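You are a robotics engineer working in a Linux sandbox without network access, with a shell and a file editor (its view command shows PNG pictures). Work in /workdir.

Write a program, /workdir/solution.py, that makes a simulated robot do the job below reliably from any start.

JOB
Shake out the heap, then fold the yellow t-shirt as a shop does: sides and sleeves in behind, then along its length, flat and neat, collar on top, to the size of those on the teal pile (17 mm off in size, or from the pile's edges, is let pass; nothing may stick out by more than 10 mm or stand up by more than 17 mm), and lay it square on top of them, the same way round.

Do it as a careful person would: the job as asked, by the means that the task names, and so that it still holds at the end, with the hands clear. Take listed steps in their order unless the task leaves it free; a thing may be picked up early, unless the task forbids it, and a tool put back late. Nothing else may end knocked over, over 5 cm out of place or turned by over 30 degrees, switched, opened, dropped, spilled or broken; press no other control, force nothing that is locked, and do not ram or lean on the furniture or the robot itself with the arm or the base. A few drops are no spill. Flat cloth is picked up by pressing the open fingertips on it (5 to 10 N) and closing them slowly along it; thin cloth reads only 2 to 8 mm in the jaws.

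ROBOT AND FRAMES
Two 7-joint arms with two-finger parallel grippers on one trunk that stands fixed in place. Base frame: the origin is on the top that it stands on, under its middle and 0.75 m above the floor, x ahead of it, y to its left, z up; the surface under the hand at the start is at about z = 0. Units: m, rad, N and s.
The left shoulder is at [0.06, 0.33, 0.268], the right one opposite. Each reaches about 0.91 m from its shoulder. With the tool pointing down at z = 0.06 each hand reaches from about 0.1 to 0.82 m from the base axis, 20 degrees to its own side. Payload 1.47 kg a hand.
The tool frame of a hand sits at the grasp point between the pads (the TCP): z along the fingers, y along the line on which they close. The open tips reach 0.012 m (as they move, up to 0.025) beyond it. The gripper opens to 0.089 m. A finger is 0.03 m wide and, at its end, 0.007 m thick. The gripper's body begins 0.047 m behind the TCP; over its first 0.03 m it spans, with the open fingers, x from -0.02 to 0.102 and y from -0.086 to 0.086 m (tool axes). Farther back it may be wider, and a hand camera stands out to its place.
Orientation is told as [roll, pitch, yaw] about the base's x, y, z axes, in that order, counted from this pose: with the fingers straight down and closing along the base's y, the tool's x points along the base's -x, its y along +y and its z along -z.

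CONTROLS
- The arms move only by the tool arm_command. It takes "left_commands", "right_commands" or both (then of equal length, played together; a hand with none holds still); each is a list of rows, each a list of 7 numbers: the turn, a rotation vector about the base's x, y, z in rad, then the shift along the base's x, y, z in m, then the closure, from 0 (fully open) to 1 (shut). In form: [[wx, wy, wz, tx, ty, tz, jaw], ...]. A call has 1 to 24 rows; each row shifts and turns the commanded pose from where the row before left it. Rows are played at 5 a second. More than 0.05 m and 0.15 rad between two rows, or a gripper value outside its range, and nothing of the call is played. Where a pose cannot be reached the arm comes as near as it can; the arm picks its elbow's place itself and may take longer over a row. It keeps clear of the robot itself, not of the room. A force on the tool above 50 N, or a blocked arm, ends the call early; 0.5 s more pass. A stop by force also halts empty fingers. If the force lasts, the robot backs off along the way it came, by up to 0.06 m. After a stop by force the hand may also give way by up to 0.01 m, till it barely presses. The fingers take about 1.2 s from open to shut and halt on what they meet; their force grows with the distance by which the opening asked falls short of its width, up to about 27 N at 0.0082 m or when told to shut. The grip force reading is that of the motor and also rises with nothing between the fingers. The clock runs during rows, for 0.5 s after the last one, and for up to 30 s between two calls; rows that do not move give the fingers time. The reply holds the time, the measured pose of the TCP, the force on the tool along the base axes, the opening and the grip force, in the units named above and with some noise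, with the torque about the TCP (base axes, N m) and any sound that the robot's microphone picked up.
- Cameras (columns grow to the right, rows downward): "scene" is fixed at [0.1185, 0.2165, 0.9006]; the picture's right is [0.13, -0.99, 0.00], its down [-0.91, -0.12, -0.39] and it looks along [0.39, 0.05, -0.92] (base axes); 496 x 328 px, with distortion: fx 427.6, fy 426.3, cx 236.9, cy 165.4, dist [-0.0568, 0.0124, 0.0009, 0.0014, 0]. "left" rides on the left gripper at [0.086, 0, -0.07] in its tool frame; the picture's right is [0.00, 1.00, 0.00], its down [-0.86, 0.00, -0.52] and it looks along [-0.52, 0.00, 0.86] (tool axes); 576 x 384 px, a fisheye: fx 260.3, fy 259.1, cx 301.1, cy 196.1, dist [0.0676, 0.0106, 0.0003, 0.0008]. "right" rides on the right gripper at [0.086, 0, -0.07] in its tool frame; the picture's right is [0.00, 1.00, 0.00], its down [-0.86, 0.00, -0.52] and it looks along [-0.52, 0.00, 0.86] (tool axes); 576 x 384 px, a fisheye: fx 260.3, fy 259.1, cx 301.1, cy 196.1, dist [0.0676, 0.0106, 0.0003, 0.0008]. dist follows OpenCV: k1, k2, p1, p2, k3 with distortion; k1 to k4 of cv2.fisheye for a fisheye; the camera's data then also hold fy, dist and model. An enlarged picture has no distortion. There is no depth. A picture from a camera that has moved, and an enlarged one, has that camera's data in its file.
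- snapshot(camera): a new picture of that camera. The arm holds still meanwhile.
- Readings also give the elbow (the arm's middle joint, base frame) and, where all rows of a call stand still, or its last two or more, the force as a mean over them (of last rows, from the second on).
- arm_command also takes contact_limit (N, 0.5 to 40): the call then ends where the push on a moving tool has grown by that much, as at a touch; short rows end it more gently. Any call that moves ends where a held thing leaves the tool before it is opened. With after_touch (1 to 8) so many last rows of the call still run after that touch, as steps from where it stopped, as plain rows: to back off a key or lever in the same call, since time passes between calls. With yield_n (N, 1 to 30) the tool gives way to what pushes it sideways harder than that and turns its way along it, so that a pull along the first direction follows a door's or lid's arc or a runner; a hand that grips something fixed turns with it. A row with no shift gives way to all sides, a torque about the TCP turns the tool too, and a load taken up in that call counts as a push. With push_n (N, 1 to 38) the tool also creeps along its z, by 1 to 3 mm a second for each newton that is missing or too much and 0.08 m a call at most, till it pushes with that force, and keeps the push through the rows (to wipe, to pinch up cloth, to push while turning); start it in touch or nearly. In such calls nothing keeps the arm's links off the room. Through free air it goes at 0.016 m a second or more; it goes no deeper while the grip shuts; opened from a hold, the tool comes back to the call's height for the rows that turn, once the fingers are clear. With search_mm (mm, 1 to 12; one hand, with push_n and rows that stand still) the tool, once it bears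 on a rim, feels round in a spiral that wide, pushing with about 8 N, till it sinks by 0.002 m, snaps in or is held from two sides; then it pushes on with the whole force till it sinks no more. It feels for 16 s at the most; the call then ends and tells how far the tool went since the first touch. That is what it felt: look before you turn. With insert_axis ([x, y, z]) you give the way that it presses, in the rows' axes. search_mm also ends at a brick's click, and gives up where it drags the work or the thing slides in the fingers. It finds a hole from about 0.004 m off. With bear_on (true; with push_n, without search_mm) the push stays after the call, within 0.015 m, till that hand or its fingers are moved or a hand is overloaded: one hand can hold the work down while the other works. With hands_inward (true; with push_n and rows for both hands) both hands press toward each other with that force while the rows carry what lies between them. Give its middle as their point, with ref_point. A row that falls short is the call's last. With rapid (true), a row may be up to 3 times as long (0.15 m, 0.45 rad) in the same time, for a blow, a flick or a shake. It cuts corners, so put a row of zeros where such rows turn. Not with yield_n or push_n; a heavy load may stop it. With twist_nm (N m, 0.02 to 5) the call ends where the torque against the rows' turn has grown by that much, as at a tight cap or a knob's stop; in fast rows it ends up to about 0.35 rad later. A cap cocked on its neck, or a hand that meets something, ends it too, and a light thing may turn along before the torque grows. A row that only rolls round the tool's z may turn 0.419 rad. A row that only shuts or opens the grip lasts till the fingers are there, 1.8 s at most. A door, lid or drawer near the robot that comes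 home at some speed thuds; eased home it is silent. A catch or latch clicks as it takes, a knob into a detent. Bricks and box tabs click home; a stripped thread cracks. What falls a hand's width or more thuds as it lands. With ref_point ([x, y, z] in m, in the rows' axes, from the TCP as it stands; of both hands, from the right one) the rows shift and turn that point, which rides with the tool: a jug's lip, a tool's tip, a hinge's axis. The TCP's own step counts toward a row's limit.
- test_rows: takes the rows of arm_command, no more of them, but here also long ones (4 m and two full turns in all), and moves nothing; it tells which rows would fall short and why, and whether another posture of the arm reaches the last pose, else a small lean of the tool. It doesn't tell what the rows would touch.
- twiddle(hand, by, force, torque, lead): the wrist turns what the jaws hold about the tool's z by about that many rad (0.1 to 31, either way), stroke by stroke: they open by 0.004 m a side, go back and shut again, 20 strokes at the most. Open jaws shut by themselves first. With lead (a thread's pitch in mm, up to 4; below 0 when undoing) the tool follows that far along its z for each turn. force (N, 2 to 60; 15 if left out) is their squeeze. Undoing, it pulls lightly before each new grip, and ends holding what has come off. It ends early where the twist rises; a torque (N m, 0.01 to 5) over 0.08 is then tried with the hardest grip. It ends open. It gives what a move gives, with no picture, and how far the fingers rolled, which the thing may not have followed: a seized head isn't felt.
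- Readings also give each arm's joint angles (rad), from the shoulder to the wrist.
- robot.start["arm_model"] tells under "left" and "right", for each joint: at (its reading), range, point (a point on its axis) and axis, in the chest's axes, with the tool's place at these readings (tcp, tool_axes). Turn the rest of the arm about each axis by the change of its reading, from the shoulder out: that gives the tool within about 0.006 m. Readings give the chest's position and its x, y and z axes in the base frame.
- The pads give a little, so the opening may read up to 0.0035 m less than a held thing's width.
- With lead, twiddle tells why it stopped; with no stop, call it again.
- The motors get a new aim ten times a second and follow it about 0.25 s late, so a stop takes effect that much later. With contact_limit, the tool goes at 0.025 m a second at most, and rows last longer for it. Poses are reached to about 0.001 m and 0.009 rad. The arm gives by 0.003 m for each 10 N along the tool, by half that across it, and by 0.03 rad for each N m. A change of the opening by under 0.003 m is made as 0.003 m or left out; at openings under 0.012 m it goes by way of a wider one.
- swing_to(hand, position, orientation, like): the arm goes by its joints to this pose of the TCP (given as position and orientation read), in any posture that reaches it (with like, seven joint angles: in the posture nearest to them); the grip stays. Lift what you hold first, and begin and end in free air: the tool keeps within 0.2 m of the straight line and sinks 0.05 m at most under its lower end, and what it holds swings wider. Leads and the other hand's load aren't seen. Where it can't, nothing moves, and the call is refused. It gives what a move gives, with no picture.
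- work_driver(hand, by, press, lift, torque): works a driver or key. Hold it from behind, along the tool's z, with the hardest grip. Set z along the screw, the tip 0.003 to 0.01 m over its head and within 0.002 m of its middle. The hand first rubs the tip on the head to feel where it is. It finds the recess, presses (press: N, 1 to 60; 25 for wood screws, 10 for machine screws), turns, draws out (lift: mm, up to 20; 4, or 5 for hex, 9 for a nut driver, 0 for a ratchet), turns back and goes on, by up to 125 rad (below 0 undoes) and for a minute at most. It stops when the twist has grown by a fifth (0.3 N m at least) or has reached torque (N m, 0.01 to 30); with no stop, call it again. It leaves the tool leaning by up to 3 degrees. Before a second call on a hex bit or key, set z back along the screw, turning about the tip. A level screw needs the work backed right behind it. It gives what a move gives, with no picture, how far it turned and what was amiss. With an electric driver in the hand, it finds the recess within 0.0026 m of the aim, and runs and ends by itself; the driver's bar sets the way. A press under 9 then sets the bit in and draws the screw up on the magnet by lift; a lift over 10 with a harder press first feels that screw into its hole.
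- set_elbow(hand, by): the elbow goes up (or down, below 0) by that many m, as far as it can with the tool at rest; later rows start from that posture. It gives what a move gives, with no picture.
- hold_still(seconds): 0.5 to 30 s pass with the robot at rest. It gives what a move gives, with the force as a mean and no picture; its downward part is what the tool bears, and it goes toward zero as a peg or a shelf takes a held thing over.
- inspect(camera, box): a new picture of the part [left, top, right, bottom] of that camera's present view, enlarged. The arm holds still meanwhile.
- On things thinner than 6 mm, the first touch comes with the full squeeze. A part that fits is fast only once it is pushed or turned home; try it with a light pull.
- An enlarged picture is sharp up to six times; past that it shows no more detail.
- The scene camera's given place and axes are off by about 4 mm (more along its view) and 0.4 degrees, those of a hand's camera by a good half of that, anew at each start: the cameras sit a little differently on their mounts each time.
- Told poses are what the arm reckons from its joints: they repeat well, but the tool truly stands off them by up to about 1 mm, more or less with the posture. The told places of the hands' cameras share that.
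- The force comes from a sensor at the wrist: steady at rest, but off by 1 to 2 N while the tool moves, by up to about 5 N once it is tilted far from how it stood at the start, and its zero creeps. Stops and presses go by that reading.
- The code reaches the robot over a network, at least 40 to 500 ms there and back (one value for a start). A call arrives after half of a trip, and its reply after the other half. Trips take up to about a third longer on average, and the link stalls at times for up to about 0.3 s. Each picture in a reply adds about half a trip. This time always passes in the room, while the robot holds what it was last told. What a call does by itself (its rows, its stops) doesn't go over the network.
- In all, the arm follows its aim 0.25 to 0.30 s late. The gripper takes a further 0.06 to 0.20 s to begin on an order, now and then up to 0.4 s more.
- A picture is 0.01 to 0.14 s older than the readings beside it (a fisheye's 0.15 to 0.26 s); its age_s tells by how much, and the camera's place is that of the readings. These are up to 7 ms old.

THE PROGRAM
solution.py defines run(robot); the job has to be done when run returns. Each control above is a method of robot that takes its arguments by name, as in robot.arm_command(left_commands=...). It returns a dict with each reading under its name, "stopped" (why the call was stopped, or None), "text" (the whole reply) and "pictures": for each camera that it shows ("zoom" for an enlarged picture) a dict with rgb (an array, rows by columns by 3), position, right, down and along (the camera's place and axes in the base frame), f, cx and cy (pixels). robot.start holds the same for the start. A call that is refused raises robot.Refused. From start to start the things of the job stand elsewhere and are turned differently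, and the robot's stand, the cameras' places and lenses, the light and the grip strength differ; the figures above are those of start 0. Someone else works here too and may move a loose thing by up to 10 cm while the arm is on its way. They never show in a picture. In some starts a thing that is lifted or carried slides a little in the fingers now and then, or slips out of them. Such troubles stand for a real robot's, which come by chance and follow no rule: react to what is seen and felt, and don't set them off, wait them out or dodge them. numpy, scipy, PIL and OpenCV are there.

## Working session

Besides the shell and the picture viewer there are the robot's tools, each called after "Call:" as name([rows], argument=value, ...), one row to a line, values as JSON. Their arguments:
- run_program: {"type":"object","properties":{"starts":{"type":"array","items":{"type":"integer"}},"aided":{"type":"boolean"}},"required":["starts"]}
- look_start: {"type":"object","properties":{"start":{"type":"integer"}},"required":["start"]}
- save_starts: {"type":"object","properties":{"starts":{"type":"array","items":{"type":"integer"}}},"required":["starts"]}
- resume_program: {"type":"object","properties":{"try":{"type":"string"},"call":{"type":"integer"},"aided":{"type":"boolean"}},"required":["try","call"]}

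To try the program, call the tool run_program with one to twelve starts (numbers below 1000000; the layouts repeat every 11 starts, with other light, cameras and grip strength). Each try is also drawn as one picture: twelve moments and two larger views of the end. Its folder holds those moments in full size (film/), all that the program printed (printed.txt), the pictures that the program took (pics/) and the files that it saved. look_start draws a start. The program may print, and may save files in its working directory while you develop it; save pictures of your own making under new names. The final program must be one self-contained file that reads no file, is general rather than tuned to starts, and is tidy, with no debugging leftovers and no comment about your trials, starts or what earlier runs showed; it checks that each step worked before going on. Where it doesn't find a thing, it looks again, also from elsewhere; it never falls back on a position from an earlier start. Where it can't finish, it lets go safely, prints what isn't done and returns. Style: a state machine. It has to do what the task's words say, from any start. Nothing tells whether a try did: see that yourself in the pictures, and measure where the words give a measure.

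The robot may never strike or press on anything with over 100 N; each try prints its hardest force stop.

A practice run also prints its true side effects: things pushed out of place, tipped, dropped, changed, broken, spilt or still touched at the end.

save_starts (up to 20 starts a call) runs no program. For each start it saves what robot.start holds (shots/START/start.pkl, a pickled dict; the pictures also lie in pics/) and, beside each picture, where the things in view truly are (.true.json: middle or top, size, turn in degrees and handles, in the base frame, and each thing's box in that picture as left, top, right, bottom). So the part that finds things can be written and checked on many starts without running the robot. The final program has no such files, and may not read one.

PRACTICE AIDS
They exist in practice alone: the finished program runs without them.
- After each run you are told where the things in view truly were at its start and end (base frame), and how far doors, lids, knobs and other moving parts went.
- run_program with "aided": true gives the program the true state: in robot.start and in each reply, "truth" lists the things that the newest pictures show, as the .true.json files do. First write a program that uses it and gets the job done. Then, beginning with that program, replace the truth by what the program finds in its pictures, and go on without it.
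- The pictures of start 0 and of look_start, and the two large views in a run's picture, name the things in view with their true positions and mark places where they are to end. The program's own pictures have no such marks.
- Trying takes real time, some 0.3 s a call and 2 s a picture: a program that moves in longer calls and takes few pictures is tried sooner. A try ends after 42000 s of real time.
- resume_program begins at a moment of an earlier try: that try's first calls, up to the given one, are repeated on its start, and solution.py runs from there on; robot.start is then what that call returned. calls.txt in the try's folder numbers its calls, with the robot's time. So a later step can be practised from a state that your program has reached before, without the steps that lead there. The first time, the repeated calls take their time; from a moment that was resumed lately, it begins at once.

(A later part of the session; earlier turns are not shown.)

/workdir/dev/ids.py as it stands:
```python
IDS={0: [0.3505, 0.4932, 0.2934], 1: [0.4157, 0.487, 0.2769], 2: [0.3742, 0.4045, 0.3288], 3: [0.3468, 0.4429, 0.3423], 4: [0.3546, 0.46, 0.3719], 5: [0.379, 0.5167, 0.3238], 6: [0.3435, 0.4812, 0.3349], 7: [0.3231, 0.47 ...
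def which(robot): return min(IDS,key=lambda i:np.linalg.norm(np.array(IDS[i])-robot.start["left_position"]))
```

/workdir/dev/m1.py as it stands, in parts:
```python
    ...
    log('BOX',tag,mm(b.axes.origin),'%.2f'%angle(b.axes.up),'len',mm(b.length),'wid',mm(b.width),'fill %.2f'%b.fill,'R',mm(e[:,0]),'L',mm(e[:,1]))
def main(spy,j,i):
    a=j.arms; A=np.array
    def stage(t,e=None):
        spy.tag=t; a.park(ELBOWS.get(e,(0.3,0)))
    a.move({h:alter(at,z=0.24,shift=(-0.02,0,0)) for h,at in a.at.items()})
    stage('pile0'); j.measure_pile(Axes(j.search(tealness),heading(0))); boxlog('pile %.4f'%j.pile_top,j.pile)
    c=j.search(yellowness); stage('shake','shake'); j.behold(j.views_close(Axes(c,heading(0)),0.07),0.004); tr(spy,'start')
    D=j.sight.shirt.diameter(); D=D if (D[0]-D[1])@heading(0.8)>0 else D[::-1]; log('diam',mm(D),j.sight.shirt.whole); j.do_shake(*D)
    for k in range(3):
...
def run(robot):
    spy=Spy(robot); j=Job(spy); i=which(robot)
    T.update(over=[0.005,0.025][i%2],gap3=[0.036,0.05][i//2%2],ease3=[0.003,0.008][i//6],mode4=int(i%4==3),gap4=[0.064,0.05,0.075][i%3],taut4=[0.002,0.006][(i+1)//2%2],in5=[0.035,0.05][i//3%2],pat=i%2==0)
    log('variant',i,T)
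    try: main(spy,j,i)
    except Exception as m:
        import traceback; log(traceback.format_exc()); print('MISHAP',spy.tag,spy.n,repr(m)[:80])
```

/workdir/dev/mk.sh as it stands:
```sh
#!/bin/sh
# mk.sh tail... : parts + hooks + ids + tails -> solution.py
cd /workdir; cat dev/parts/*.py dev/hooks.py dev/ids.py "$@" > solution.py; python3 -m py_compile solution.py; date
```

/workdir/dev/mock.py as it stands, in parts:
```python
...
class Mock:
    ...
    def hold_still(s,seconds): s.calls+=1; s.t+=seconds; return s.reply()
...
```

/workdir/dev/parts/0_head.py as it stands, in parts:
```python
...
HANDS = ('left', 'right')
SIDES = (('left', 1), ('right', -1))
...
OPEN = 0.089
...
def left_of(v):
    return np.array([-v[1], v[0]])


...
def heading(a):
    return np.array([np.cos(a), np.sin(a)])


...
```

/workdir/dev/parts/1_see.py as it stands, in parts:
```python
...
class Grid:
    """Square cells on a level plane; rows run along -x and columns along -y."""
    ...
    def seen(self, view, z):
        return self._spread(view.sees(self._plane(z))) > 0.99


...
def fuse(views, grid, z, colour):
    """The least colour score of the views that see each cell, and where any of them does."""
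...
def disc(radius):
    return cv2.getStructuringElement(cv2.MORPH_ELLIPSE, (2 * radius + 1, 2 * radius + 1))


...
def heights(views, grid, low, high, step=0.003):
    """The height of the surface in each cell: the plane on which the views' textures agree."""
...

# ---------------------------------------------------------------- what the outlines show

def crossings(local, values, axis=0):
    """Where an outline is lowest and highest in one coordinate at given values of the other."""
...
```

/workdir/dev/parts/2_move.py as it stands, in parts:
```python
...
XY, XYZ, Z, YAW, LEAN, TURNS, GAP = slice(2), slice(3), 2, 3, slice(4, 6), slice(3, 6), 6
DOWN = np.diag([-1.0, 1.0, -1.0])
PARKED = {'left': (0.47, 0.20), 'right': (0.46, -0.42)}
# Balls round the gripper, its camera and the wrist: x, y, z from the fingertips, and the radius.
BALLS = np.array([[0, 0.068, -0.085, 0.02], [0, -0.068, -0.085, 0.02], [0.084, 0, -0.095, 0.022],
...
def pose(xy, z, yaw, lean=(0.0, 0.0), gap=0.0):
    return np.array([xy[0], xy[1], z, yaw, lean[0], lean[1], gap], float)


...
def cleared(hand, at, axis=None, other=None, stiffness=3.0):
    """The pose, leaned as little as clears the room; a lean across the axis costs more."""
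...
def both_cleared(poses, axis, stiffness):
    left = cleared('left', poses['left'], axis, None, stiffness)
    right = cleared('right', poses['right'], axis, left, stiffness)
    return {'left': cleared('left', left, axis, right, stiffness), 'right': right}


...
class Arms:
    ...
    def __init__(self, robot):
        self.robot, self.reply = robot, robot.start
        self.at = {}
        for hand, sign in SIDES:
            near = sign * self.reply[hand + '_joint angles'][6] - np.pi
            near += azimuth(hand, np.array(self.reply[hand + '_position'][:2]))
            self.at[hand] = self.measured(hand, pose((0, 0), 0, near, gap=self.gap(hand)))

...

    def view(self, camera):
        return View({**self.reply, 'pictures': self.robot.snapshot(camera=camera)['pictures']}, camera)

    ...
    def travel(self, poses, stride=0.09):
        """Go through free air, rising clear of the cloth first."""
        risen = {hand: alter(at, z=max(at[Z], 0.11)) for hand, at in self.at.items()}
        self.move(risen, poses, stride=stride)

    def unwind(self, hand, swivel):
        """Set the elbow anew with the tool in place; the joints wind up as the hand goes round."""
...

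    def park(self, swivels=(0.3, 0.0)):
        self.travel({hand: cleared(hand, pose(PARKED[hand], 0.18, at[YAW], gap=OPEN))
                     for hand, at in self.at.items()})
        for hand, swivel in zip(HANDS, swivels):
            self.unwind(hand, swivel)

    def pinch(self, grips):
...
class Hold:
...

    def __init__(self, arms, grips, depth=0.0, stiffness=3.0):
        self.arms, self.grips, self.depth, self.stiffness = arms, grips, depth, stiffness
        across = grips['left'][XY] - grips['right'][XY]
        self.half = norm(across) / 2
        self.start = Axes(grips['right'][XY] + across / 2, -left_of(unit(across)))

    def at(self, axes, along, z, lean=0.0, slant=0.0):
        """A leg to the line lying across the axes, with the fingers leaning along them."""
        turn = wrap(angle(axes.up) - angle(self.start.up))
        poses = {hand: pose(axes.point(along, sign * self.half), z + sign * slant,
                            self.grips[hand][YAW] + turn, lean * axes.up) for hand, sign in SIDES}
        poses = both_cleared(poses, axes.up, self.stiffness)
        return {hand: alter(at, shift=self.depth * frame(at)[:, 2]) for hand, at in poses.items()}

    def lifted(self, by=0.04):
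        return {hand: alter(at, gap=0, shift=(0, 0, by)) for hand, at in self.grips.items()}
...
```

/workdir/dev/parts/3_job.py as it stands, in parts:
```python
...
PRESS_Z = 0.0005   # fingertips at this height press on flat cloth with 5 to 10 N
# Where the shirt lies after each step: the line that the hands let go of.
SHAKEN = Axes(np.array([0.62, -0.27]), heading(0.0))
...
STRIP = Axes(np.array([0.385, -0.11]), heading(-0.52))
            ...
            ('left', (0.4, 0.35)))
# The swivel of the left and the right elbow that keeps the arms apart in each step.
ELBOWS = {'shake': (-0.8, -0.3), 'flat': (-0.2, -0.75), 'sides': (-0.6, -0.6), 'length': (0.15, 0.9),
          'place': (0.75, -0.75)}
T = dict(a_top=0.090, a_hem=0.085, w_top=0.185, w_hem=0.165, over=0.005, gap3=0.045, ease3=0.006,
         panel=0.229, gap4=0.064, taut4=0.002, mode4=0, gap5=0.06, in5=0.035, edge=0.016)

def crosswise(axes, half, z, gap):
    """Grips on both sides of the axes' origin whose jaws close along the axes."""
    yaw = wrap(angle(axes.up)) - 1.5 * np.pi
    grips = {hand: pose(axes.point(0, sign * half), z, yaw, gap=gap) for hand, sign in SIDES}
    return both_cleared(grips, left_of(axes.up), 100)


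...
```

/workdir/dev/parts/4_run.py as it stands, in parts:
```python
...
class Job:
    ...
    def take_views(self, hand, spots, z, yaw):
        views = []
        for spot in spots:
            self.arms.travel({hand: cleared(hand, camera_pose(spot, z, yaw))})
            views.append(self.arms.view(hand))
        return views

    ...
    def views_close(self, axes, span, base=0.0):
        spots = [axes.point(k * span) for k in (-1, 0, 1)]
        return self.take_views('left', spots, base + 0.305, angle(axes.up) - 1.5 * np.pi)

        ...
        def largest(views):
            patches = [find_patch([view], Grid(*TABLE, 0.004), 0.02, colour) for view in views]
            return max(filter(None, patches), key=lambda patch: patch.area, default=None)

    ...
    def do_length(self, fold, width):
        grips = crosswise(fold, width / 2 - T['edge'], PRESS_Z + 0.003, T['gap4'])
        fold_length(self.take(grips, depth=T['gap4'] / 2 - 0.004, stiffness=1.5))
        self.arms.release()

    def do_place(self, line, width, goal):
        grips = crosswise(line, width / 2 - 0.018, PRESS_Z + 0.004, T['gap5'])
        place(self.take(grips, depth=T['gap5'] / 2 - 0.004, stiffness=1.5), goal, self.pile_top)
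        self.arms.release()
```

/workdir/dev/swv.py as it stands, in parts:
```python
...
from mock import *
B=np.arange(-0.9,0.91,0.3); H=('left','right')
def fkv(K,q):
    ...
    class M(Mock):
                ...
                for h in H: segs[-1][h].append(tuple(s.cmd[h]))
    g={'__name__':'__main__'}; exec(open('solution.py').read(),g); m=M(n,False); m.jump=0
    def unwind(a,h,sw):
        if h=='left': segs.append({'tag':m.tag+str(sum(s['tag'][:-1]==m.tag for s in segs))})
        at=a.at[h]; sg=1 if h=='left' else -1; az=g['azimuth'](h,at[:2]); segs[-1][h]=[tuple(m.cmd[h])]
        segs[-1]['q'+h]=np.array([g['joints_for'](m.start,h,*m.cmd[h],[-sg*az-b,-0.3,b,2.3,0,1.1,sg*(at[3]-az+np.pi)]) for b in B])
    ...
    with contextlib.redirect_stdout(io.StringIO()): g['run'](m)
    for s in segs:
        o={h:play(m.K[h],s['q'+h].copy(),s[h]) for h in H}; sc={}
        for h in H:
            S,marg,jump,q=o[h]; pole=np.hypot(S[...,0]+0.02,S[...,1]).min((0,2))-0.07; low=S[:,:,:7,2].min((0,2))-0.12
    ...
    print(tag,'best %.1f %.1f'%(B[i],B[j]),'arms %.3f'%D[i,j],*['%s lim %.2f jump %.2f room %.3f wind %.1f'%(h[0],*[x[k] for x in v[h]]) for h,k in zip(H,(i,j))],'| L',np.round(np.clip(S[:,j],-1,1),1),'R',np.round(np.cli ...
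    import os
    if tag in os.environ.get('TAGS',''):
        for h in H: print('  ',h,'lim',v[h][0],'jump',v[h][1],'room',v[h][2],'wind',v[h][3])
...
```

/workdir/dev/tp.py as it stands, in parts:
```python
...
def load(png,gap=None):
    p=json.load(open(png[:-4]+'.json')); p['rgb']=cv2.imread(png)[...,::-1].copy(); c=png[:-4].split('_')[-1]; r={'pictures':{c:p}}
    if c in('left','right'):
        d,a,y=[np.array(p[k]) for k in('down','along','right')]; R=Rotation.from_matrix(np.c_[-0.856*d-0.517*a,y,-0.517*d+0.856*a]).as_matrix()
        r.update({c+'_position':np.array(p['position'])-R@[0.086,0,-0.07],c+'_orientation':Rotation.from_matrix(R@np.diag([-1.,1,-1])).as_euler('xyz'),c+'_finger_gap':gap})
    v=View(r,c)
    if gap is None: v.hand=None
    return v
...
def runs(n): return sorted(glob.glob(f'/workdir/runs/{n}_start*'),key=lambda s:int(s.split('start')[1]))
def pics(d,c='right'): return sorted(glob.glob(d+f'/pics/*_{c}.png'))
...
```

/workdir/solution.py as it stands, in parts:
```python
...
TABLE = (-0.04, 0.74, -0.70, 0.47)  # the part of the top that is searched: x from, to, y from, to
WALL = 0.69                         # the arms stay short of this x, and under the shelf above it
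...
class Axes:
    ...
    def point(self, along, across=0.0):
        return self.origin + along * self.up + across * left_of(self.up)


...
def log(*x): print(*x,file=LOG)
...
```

```bash
cd /workdir; python3 - <<'EOF'
p='dev/parts/1_see.py'; s=open(p).read()
s=s.replace('''

# ---------------------------------------------------------------- what the outlines show''','''

def level(views):
    """Correct the cameras' given height so that the bare table comes out at zero."""
    x, y, _ = np.mean([view.position for view in views], 0)
    grid = Grid(max(x - 0.22, 0.1), min(x + 0.22, WALL - 0.02), y - 0.22, min(y + 0.22, TABLE[3] - 0.04))
    cloth = np.maximum(fuse(views, grid, 0, yellowness)[0], fuse(views, grid, 0, tealness)[0]) > 0
    bare = cv2.dilate(cloth.astype(np.uint8), disc(15)) == 0
    bare &= sum(grid.seen(view, 0) * 1 for view in views) == len(views)
    if bare.sum() > 1500:
        floor = np.median(heights(views, grid, -0.024, 0.025)[bare])
        for view in views:
            view.position[2] -= floor


# ---------------------------------------------------------------- what the outlines show''')
open(p,'w').write(s)
p='dev/parts/4_run.py'; s=open(p).read()
s=s.replace("""            views.append(self.arms.view(hand))
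        return views""","""            self.arms.rest()
            views.append(self.arms.view(hand))
        if len(views) > 1:
            level(views)
        return views""")
s=s.replace("goal, self.pile_top)","goal, self.pile_top + 0.005)")
open(p,'w').write(s)
p='dev/parts/2_move.py'; s=open(p).read()
s=s.replace("    def view(self, camera):","    def rest(self):\n        self.reply = self.robot.hold_still(seconds=0.5)\n\n    def view(self, camera):")
open(p,'w').write(s)
p='dev/m1.py'; s=open(p).read()
s=s.replace("def main(spy,j,i):","_lv=level\ndef level(V):\n    z=V[0].position[2]; _lv(V); log('LEVEL %.4f'%(V[0].position[2]-z))\ndef main(spy,j,i):")
s=s.replace("log(traceback.format_exc())","log(traceback.format_exc()[-300:])")
open(p,'w').write(s)
EOF
cat > dev/t5.py <<'EOF'
from tp import *
import time
d=runs('013')[0]; P=pics(d,'left')
for k in (2,5,8):
    V=[load(p,0.089) for p in P[k:k+3]]; z=V[0].position[2]; t=time.time(); level(V); print(V[0].position[2]-z,time.time()-t)
EOF
python3 dev/t5.py; dev/mk.sh dev/m1.py
cat > dev/mockrun.py <<'EOF'
"""run the tail on the mock with faked perception, to catch typos"""
import sys; sys.path.insert(0,'dev')
from mock import *
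from tp import load,pics,runs
g={'__name__':'__main__'}; exec(open('solution.py').read(),g); A=np.array
def poly(ax,P,chest=None):
    G=g['Grid'](*g['TABLE']); import cv2; m=np.zeros(G.shape,np.uint8); Q=A([ax.point(*p) for p in P]); cv2.fillPoly(m,[np.round((G.corner-Q)/G.cell)[:,::-1].astype(np.int32)],1)
    return g['Sight']([],g['Patch'].largest(G,m>0,np.ones(G.shape,bool),0.004),None if chest is None else ax.point(chest))
Ax=g['Axes']; hd=g['heading']; rect=lambda l,w:[(-l/2,-w/2),(l/2,-w/2),(l/2,w/2),(-l/2,w/2)]
tee=[(0,-.16),(.27,-.16),(.29,-.245),(.42,-.17),(.43,0),(.42,.17),(.29,.245),(.27,.16),(0,.16)]
def behold(j,v,z):
    t=j.arms.robot.tag; S=g['STRIP']; K=g['PACKET']
    j.sight={'shake':lambda:poly(Ax(A([.48,.28]),hd(.5)),[(-.12,0),(0,-.08),(.12,0),(0,.08)]),'flat':lambda:poly(Ax(A([.36,-.29]),hd(0)),[(0,-.16),(.27,-.245),(.3,0),(.27,.245),(0,.16)],.26),'sides':lambda:poly(g['SPREAD'],tee,.26),
      'length':lambda:poly(Ax(S.point(.093),g['left_of'](S.up)),rect(.43,.185)),'place':lambda:poly(Ax(K.point(.115),K.up),rect(.23,.19))}.get(t,lambda:poly(j.pile.axes,rect(.23,.19)))(); return j.sight
def mp(j,near): j.views_close(near,.06,.04); j.pile=g['fit_box'](poly(Ax(A([.21,.08]),hd(.2)),rect(.22,.18)).shirt,hd(0)); j.pile_top=.036
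g['Job'].behold=behold; g['Job'].measure_pile=mp; g['Job'].has_moved=lambda *a:False; g['Job'].search=lambda j,c:A([.48,.28]) if c is g['yellowness'] else A([.2,.08])
_t=g['Hold'].tauten; g['Hold'].tauten=lambda h,most,ease:_t(h,max(.245-h.half,.001) if most>.1 else .002,ease)
for n in map(int,sys.argv[1:]): m=Mock(n); g['run'](m); print(n,m.t,m.calls)
EOF
python3 dev/mockrun.py 0 3 2>&1 | cut -c1-150 | tail -20
```

```text
0.009305022656917572 0.07106256484985352
0.009778453968465328 0.06498241424560547
0.008268116973340511 0.06918787956237793
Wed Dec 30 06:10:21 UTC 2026
MOCK 67  left unreachable -0.006;
MOCK 79  arms wrist/fore -0.014; arms axis/fore -0.014;
MOCK 80  arms wrist/fore -0.017; arms axis/fore -0.017;
MOCK 81  arms wrist/fore -0.025; arms axis/fore -0.025;
MOCK 82  arms wrist/fore -0.006; arms axis/fore -0.006;
MOCK 83  arms wrist/fore 0.002; arms axis/fore 0.002;
MOCK 84  right j1 -0.175; right j3 0.078;
0 188.7999999999991 137
MOCK 67  left unreachable -0.006;
MOCK 78  arms wrist/fore -0.014; arms axis/fore -0.014;
MOCK 79  arms wrist/fore -0.017; arms axis/fore -0.017;
MOCK 80  arms wrist/fore -0.024; arms axis/fore -0.024;
MOCK 81  arms wrist/fore -0.023; arms axis/fore -0.023;
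MOCK 82  arms wrist/fore -0.005; arms axis/fore -0.005;
MOCK 83  arms wrist/fore -0.003; arms axis/fore -0.003;
3 173.19999999999953 123
```

```bash
cd /workdir; rm -f log.txt; python3 dev/mockrun.py 0 >/dev/null 2>&1; grep -n 'length' log.txt | grep -v PIC | sed 's/f\[0, 0, 0\]//g; s/g0.0[0-9]*//g' | cut -c1-220; echo; grep 'strip\|length' runs/011_start0/log.txt | sed 's/ f\[[^]]*\]//g; s/g0.0[0-9]*//g' | cut -c1-220 | sed -n '2,3p;7,9p'
```

```text
79:[   2s t=102.3 #67] length arm_command 4 l [0.47, 0.2, 0.205]   r [0.46, -0.42, 0.205]   q [-0.01, -0.11, 0.31, 2.23, 0.04, 1.02, -1.82] [1.33, -0.89, -1.25, 2.23, -0.85, 1.38, -0.6]
80:[   2s t=104.3 #68] length swing_to 7 l [0.47, 0.2, 0.205]   r [0.46, -0.42, 0.205]   q [0.15, -0.11, 0.15, 2.23, 0.02, 1.02, -1.8] [1.33, -0.89, -1.25, 2.23, -0.85, 1.38, -0.6]
81:[   2s t=106.3 #69] length swing_to 7 l [0.47, 0.2, 0.205]   r [0.46, -0.42, 0.205]   q [0.15, -0.11, 0.15, 2.23, 0.02, 1.02, -1.8] [-1.18, -0.28, 0.9, 2.29, 0.26, 1.05, -1.48]
82:[   2s t=108.4 #70] length arm_command 7 l [0.347, -0.232, 0.215]   r [0.46, -0.42, 0.205]   q [0.76, 0.44, 0.47, 1.6, -0.43, 0.97, 0.86] [-1.18, -0.28, 0.9, 2.29, 0.25, 1.05, -1.48]
83:[   2s t=108.9 #71] length hold_still 0 l [0.347, -0.232, 0.215]   r [0.46, -0.42, 0.205]   q [0.76, 0.44, 0.47, 1.6, -0.43, 0.97, 0.86] [-1.18, -0.28, 0.9, 2.29, 0.25, 1.05, -1.48]
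85:[   2s t=110.4 #73] length arm_command 3 l [0.409, -0.124, 0.215]   r [0.46, -0.42, 0.205]   q [0.52, 0.21, 0.46, 1.91, -0.28, 0.82, 0.61] [-1.18, -0.28, 0.9, 2.29, 0.25, 1.05, -1.48]
86:[   2s t=110.9 #74] length hold_still 0 l [0.409, -0.124, 0.215]   r [0.46, -0.42, 0.205]   q [0.52, 0.21, 0.46, 1.91, -0.28, 0.82, 0.61] [-1.18, -0.28, 0.9, 2.29, 0.25, 1.05, -1.48]
88:[   2s t=112.4 #76] length arm_command 3 l [0.471, -0.015, 0.215]   r [0.46, -0.42, 0.205]   q [0.34, 0.07, 0.38, 2.08, -0.11, 0.74, 0.27] [-1.18, -0.28, 0.9, 2.29, 0.25, 1.05, -1.48]
89:[   2s t=112.9 #77] length hold_still 0 l [0.471, -0.015, 0.215]   r [0.46, -0.42, 0.205]   q [0.34, 0.07, 0.38, 2.08, -0.11, 0.74, 0.27] [-1.18, -0.28, 0.9, 2.29, 0.25, 1.05, -1.48]
94:[   2s t=115.0 #79] length arm_command 6 l [0.391, -0.128, 0.138]   r [0.528, -0.207, 0.138]   q [0.56, 0.44, 0.44, 1.77, -0.22, 0.98, 0.57] [-1.8, -0.48, 1.92, 2.04, 0.57, 1.06, 0.35]
95:[   2s t=118.1 #80] length arm_command 12 l [0.392, -0.129, 0.028]   r [0.528, -0.207, 0.029]   q [0.61, 0.63, 0.38, 1.83, -0.32, 0.75, 0.64] [-1.99, -0.67, 2.18, 2.08, 0.81, 0.87, 0.2]
96:[   2s t=121.8 #81] length arm_command 15 l [0.583, -0.056, 0.248]   r [0.645, -0.203, 0.248]   q [0.65, 0.44, 0.25, 1.6, -1.02, 1.09, 0.19] [-1.8, -0.19, 2.02, 2.15, 1.25, 0.27, 0.35]
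97:[   2s t=124.5 #82] length arm_command 10 l [0.37, -0.146, 0.036]   r [0.432, -0.293, 0.036]   q [0.84, 0.64, 0.36, 1.8, -0.92, 0.95, 0.6] [-1.84, -0.13, 2.06, 2.68, 1.7, 0.22, -0.24]
98:[   2s t=126.6 #83] length arm_command 7 l [0.348, -0.155, 0.09]   r [0.414, -0.303, 0.092]   q [0.85, 0.54, 0.41, 1.8, -0.84, 1.05, 0.56] [-2.69, 0.29, 2.77, 2.92, 0.62, 0.12, 0.65]

[ 325s t=98.1 #35] strip swing_to 7 l [0.47, 0.2, 0.204]  r [0.46, -0.42, 0.204]  q [0.17, -0.11, 0.13, 2.23, 0.01, 1.02, -1.8] [1.3, -0.82, -1.25, 2.23, -0.8, 1.34, -0.63]
[ 335s t=101.7 #36] strip swing_to 7 l [0.47, 0.2, 0.205]  r [0.46, -0.42, 0.205]  q [0.18, -0.11, 0.13, 2.23, 0.01, 1.02, -1.8] [-1.11, -0.26, 0.84, 2.29, 0.22, 1.04, -1.45]
[ 361s t=111.0 #40] length arm_command 6 l [0.396, -0.128, 0.14]  r [0.528, -0.205, 0.139]  q [0.57, 0.45, 0.43, 1.75, -0.22, 0.99, 0.56] [-0.64, 0.37, 0.94, 2.0, -0.23, 1.03, 0.93]
[ 371s t=114.9 #41] length arm_command 12 l [0.396, -0.128, 0.03]  r [0.528, -0.203, 0.03]  q [0.62, 0.63, 0.36, 1.82, -0.3, 0.75, 0.62] [-0.5, 0.58, 0.77, 2.06, -0.43, 0.8, 1.04]
[ 382s t=118.6 #42] length arm_command 15 l [0.586, -0.056, 0.25]  r [0.643, -0.2, 0.248]  q [0.68, 0.45, 0.22, 1.58, -1.03, 1.1, 0.2] [-1.08, 0.25, 1.32, 2.23, 0.23, 0.13, 1.08]
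```

```bash
cd /workdir; python3 - <<'EOF'
p='dev/parts/2_move.py'; s=open(p).read()
s=s.replace("PARKED = {'left': (0.47, 0.20), 'right': (0.46, -0.42)}\n","# A stance is, for each hand, where it waits (x, y) and the swivel of its elbow.\nAT_EASE = {'left': (0.47, 0.20, 0.3), 'right': (0.46, -0.42, 0.0)}\n")
s=s.replace("""    def park(self, swivels=(0.3, 0.0)):
        self.travel({hand: cleared(hand, pose(PARKED[hand], 0.18, at[YAW], gap=OPEN))
                     for hand, at in self.at.items()})
        for hand, swivel in zip(HANDS, swivels):
            self.unwind(hand, swivel)
""","""    def park(self, stance=AT_EASE):
        self.travel({hand: cleared(hand, pose(stance[hand], 0.18, at[YAW], gap=OPEN))
                     for hand, at in self.at.items()})
        for hand in HANDS:
            self.unwind(hand, stance[hand][2])
""")
open(p,'w').write(s)
p='dev/parts/3_job.py'; s=open(p).read()
i=s.index("# The swivel of the left"); k=s.index("T = dict(")
s=s[:i]+"""# The stances from which the arms keep apart through each step.
STANCES = {'shake': {'left': (0.47, 0.20, -0.8), 'right': (0.46, -0.42, -0.3)},
           'flat': {'left': (0.47, 0.20, -0.2), 'right': (0.46, -0.42, -0.75)},
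           'sides': {'left': (0.47, 0.20, -0.6), 'right': (0.46, -0.42, -0.6)},
           'length': {'left': (0.47, 0.20, 0.15), 'right': (0.58, -0.46, 0.9)},
           'place': {'left': (0.47, 0.20, 0.75), 'right': (0.46, -0.42, -0.75)}}
"""+s[k:]
open(p,'w').write(s)
p='dev/m1.py'; s=open(p).read()
s=s.replace("a.park(ELBOWS.get(e,(0.3,0)))","a.park(STANCES.get(e,AT_EASE))")
open(p,'w').write(s)
p='dev/mockrun.py'; s=open(p).read()
s=s.replace("    G=g['Grid']","    ax=Ax(ax.origin+rng.normal(0,0.012,2),hd(g['angle'](ax.up)+rng.normal(0,0.06))); G=g['Grid']")
s=s.replace("j.pile=g['fit_box'](poly(Ax(A([.21,.08]),hd(.2)),rect(.22,.18)).shirt,hd(0))","P=[t for t in j.arms.robot.start['truth'] if t['name'].startswith('folded')][0]; j.pile=g['fit_box'](poly(Ax(A(P['centre'][:2]),hd(np.radians(P['yaw']+90))),rect(.22,.18)).shirt,hd(0))")
s=s[:s.index("for n in map(int")]+"""import io,contextlib,os
exec(os.environ.get('X',''),g)
for n in map(int,sys.argv[1:]):
    rng=np.random.default_rng(n); m=Mock(n,False); W={}; S=g['Spy'].__init__
    def init(s,r): S(s,r); m.spy=s
    g['Spy'].__init__=init; ac=m.arm_command
    def cmd(**k):
        c=len(m.warn); r=ac(**k)
        for _,w in m.warn[c:]:
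            for a,v in w.items(): W[m.spy.tag+' '+a]=min(v,W.get(m.spy.tag+' '+a,9))
        return r
    m.arm_command=cmd; g['run'](m); g['Spy'].__init__=S
    print(n,'%.0f'%m.t,*['%s %.3f;'%(k,v) for k,v in W.items() if v<(0.1 if ' j' in k else -0.01 if 'unreach' in k else 0)][:5],flush=True)
"""
open(p,'w').write(s)
EOF
dev/mk.sh dev/m1.py; time (python3 dev/mockrun.py 0 2 4 6 8 10 > /tmp/a & python3 dev/mockrun.py 1 3 5 7 9 11 >/tmp/b; wait); cat /tmp/a /tmp/b | cut -c1-200
```

```text
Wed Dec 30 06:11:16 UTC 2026
0 189 pile1 right j1 -0.071;
2 187 pile1 right j1 0.099;
4 189 pile1 right j1 -0.125;
6 187 pile1 right j1 -0.065;
8 185
10 187 length arms wrist/fore -0.000; length arms axis/fore -0.000; pile1 right j3 0.057; pile1 right j1 -0.168; place arms cam/axis -0.004;
1 176 length arms wrist/fore -0.001; length arms axis/fore -0.001; pile1 right j3 0.059; pile1 right j1 -0.165;
3 173 length arms wrist/fore -0.020; length arms axis/fore -0.020; pile1 arms wrist/fore -0.016; pile1 arms axis/fore -0.016;
5 172
7 171 length arms wrist/fore -0.020; length arms axis/fore -0.020; pile1 arms wrist/fore -0.003; pile1 arms axis/fore -0.003;
9 172 pile1 right j1 -0.004;
11 172
real	0m18.948s
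user	0m35.548s
sys	0m0.559s
```

```bash
cd /workdir; python3 - <<'EOF'
s=open('dev/mockrun.py').read()
i=s.index("import io,contextlib,os"); open('dev/fake.py','w').write(s[:i]+"import io,contextlib,os\nexec(os.environ.get('X',''),g)\n")
open('dev/mockrun.py','w').write("exec(open('dev/fake.py').read())\n"+s[s.index("for n in map(int"):])
s=open('dev/swv.py').read()
s=s.replace("from mock import *","exec(open('dev/fake.py').read()); S0=g['Spy'].__init__")
s=s.replace("g={'__name__':'__main__'}; exec(open('solution.py').read(),g); m=M(n,False); m.jump=0","rng=np.random.default_rng(n); m=M(n,False); m.jump=0\n    def init(s,r): S0(s,r); m.spy=s\n    g['Spy'].__init__=init")
s=s.replace("{'tag':m.tag+str(sum(s['tag'][:-1]==m.tag for s in segs))}","{'tag':m.spy.tag}").replace("B=np.arange(-0.9,0.91,0.3)","B=np.arange(-1.2,1.21,0.3)")
s=s.replace("    for s in segs:\n        o=","    for s in segs:\n        if s['tag'] not in os.environ.get('ONLY',s['tag']): continue\n        o=").replace("    import os\n","")
open('dev/swv.py','w').write(s)
EOF
cat > /tmp/r.sh <<'EOF'
X="STANCES['length']['right']=($1,$2,0)" ONLY=length TAGS=$3 python3 dev/swv.py 0 1 2 4 5 6 8 9 10 | cut -c1-330
EOF
(sh /tmp/r.sh 0.58 -0.46 length > /tmp/a & sh /tmp/r.sh 0.46 -0.42 > /tmp/b; wait); cat /tmp/a /tmp/b
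```

```text
length best 0.3 1.2 arms 0.038 l lim 1.16 jump 0.28 room 0.147 wind 0.3 r lim 0.38 jump 0.46 room 0.111 wind 2.7 | L [ 0.5  0.5  0.5  0.5  0.5  0.6  0.5 -0.  -1. ] R [-1.  -1.  -0.6 -0.3 -0.2 -0.2 -0.6 -0.5  0.6]
   left lim [1.11 1.17 1.16 1.16 1.16 1.16 1.16 0.79 0.85] jump [0.21 0.23 0.24 0.24 0.26 0.28 0.32 0.28 0.22] room [ 0.04  0.07  0.1   0.12  0.14  0.15  0.15  0.   -0.04] wind [1.7  1.38 1.03 0.7  0.38 0.27 0.57 0.93 1.27]
   right lim [ 0.64  0.54  0.55  0.56  0.58  0.61 -0.28 -0.21  0.38] jump [0.19 0.68 0.58 0.49 0.5  0.58 0.9  0.73 0.46] room [0.07 0.15 0.15 0.15 0.15 0.15 0.1  0.12 0.11] wind [1.94 0.2  0.24 0.42 0.7  1.11 3.34 3.27 2.66]
[[-51 -20 -11  -6  -4  -3  -4   0  38]
 [-51 -20 -11  -6  -4  -3  -4   0  38]
 [-51 -20 -11  -6  -4  -3  -4   0  38]
 [-51 -20 -11  -6  -4  -3  -4   0  38]
 [-51 -20 -11  -6  -4  -3  -4   0  38]
 [-51 -20 -11  -6  -4  -3  -4   0  38]
 [-51 -20 -11  -6  -4  -3  -4   0  38]
 [-51 -20 -11  -6  -4  -3  -4   0  38]
 [-51 -20 -11  -6  -4  -3  -4   0  38]]
length best 0.3 -0.3 arms -0.004 l lim 1.16 jump 0.28 room 0.147 wind 0.3 r lim 0.57 jump 0.47 room 0.151 wind 0.6 | L [-0.3 -0.2 -0.2 -0.2 -0.2 -0.2 -0.2 -0.2 -1. ] R [-1.  -0.6 -0.4 -0.2 -0.2 -0.7 -0.4 -1.  -1. ]
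```

```bash
cd /workdir; cat > /tmp/r.sh <<'EOF'
X="STRIP.up=heading($1); STRIP.origin=np.array([$2,$3])" ONLY=sides,length python3 dev/swv.py 0 1 2 4 5 6 8 9 10 | cut -c1-330
X="STRIP.up=heading($1); STRIP.origin=np.array([$2,$3]); STANCES['length']['right']=(0.52,-0.48,-0.3)" python3 dev/mockrun.py 0 3 10
EOF
(sh /tmp/r.sh -0.77 0.385 -0.11 > /tmp/a & sh /tmp/r.sh -0.92 0.40 -0.13 > /tmp/b; wait); cat /tmp/a /tmp/b | cut -c1-260
```

```text
sides best -0.3 -0.9 arms 0.116 l lim 0.60 jump 0.28 room 0.082 wind 1.1 r lim 0.55 jump 0.28 room 0.074 wind 1.8 | L [-1.  -1.  -1.   0.8  0.7  0.6  0.3 -0.4 -0.8] R [0.4 0.8 0.8 0.8 0.8 0.8 0.8 0.8 0.5]
length best 0.3 1.2 arms 0.046 l lim 0.99 jump 0.29 room 0.147 wind 0.3 r lim 0.42 jump 0.49 room 0.111 wind 2.6 | L [ 0.6  0.6  0.6  0.6  0.6  0.6  0.6 -0.6 -1. ] R [-1.  -0.3 -0.3 -0.3 -0.3 -0.3 -0.6 -0.5  0.6]
0 191 sides left j7 0.095; length arms wrist/fore -0.001; length arms axis/fore -0.001;
3 174 length arms wrist/fore -0.010; length arms axis/fore -0.010; pile1 arms wrist/fore -0.010; pile1 arms axis/fore -0.010;
10 189 length arms wrist/fore -0.004; length arms axis/fore -0.004; place arms cam/axis -0.004;
sides best 0.9 -0.9 arms 0.128 l lim 0.81 jump 0.53 room 0.075 wind 1.8 r lim 0.55 jump 0.27 room 0.089 wind 1.8 | L [-1.  -0.6 -0.6  0.2  0.6  0.5 -0.6  0.8 -0.6] R [0.6 0.8 0.8 0.8 0.8 0.8 0.8 0.8 0.5]
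length best 0.3 1.2 arms 0.021 l lim 0.84 jump 0.28 room 0.147 wind 0.2 r lim 0.01 jump 0.47 room 0.111 wind 3.0 | L [-0.1 -0.1 -0.1 -0.1 -0.1 -0.1 -0.1 -0.7 -1. ] R [-1.  -0.2 -0.2 -0.2 -0.2 -0.2 -0.8 -0.5 -0.1]
0 190 sides left j7 -0.245; length arms wrist/fore -0.006; length arms axis/fore -0.006; length arms wrist/wrist -0.001; length arms axis/wrist -0.001;
3 173 sides left j7 -0.067; length arms wrist/fore -0.004; length arms axis/fore -0.004;
10 189 sides left j7 -0.074; length arms wrist/fore -0.003; length arms axis/fore -0.003; place arms cam/axis -0.004;
```

```bash
cd /workdir; python3 - <<'EOF'
p='dev/parts/2_move.py'; s=open(p).read()
s=s.replace("""    def __init__(self, arms, grips, depth=0.0, stiffness=3.0):
        self.arms, self.grips, self.depth, self.stiffness = arms, grips, depth, stiffness
""","""    def __init__(self, arms, grips, depth=0.0, splay=0.0):
        self.arms, self.grips, self.depth, self.splay = arms, grips, depth, splay
""")
s=s.replace("""        poses = {hand: pose(axes.point(along, sign * self.half), z + sign * slant,
                            self.grips[hand][YAW] + turn, lean * axes.up) for hand, sign in SIDES}
        poses = both_cleared(poses, axes.up, self.stiffness)
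""","""        poses = {hand: pose(axes.point(along, sign * self.half), z + sign * slant,
                            self.grips[hand][YAW] + turn,
                            lean * axes.up - sign * self.splay * left_of(axes.up))
                 for hand, sign in SIDES}
        poses = both_cleared(poses, axes.up, 1.5 if self.splay else 3.0)
""")
open(p,'w').write(s)
p='dev/parts/3_job.py'; s=open(p).read()
s=s.replace("def crosswise(axes, half, z, gap):","def crosswise(axes, half, z, gap, splay=0.0):")
s=s.replace("    grips = {hand: pose(axes.point(0, sign * half), z, yaw, gap=gap) for hand, sign in SIDES}","    grips = {hand: pose(axes.point(0, sign * half), z, yaw, -sign * splay * left_of(axes.up), gap)\n             for hand, sign in SIDES}")
s=s.replace("# Where the shirt lies","SPLAY = 0.12       # hands that work close together lean apart by this much\n# Where the shirt lies")
s=s.replace("(0.58, -0.46, 0.9)","(0.52, -0.48, -0.3)")
open(p,'w').write(s)
p='dev/parts/4_run.py'; s=open(p).read()
s=s.replace("T['gap4'])\n","T['gap4'], SPLAY)\n").replace("T['gap5'])\n","T['gap5'], SPLAY)\n").replace("stiffness=1.5","splay=SPLAY")
open(p,'w').write(s)
EOF
dev/mk.sh dev/m1.py; (python3 dev/mockrun.py 0 1 2 3 4 5 6 7 8 9 10 11 > /tmp/a & ONLY=length,place python3 dev/swv.py 0 1 2 4 5 6 8 9 10 >/tmp/b; wait); cat /tmp/a /tmp/b | cut -c1-260
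```

```text
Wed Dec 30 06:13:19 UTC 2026
0 187
1 177
2 185
3 170
4 188
5 172
6 187
7 171
8 187
9 174
10 187
11 172
length best 0.3 0.0 arms 0.020 l lim 1.11 jump 0.28 room 0.140 wind 0.2 r lim 0.60 jump 0.30 room 0.153 wind 0.7 | L [ 0.9  0.9  0.9  0.9  1.   1.   1.   0.1 -0.9] R [-0.   0.5  0.7  0.8  1.   1.  -0.3  0.1  0.6]
place best 0.3 -0.9 arms 0.064 l lim 0.50 jump 0.31 room 0.055 wind 1.0 r lim 0.56 jump 0.29 room 0.034 wind 0.7 | L [-1.   0.6  0.3  0.8  0.8  0.8  0.8  0.7  0.6] R [ 0.5  0.8  0.6  0.2 -0.1 -0.3 -0.5 -0.4 -0.5]
```

```bash
cd /workdir; sed -i "s/(0.47, 0.20, 0.75), 'right': (0.46, -0.42, -0.75)/(0.47, 0.20, 0.45), 'right': (0.46, -0.42, -0.85)/" dev/parts/3_job.py; dev/mk.sh dev/m1.py; python3 dev/mockrun.py 4 10
```

```text
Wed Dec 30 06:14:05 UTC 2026
4 188
10 187
```

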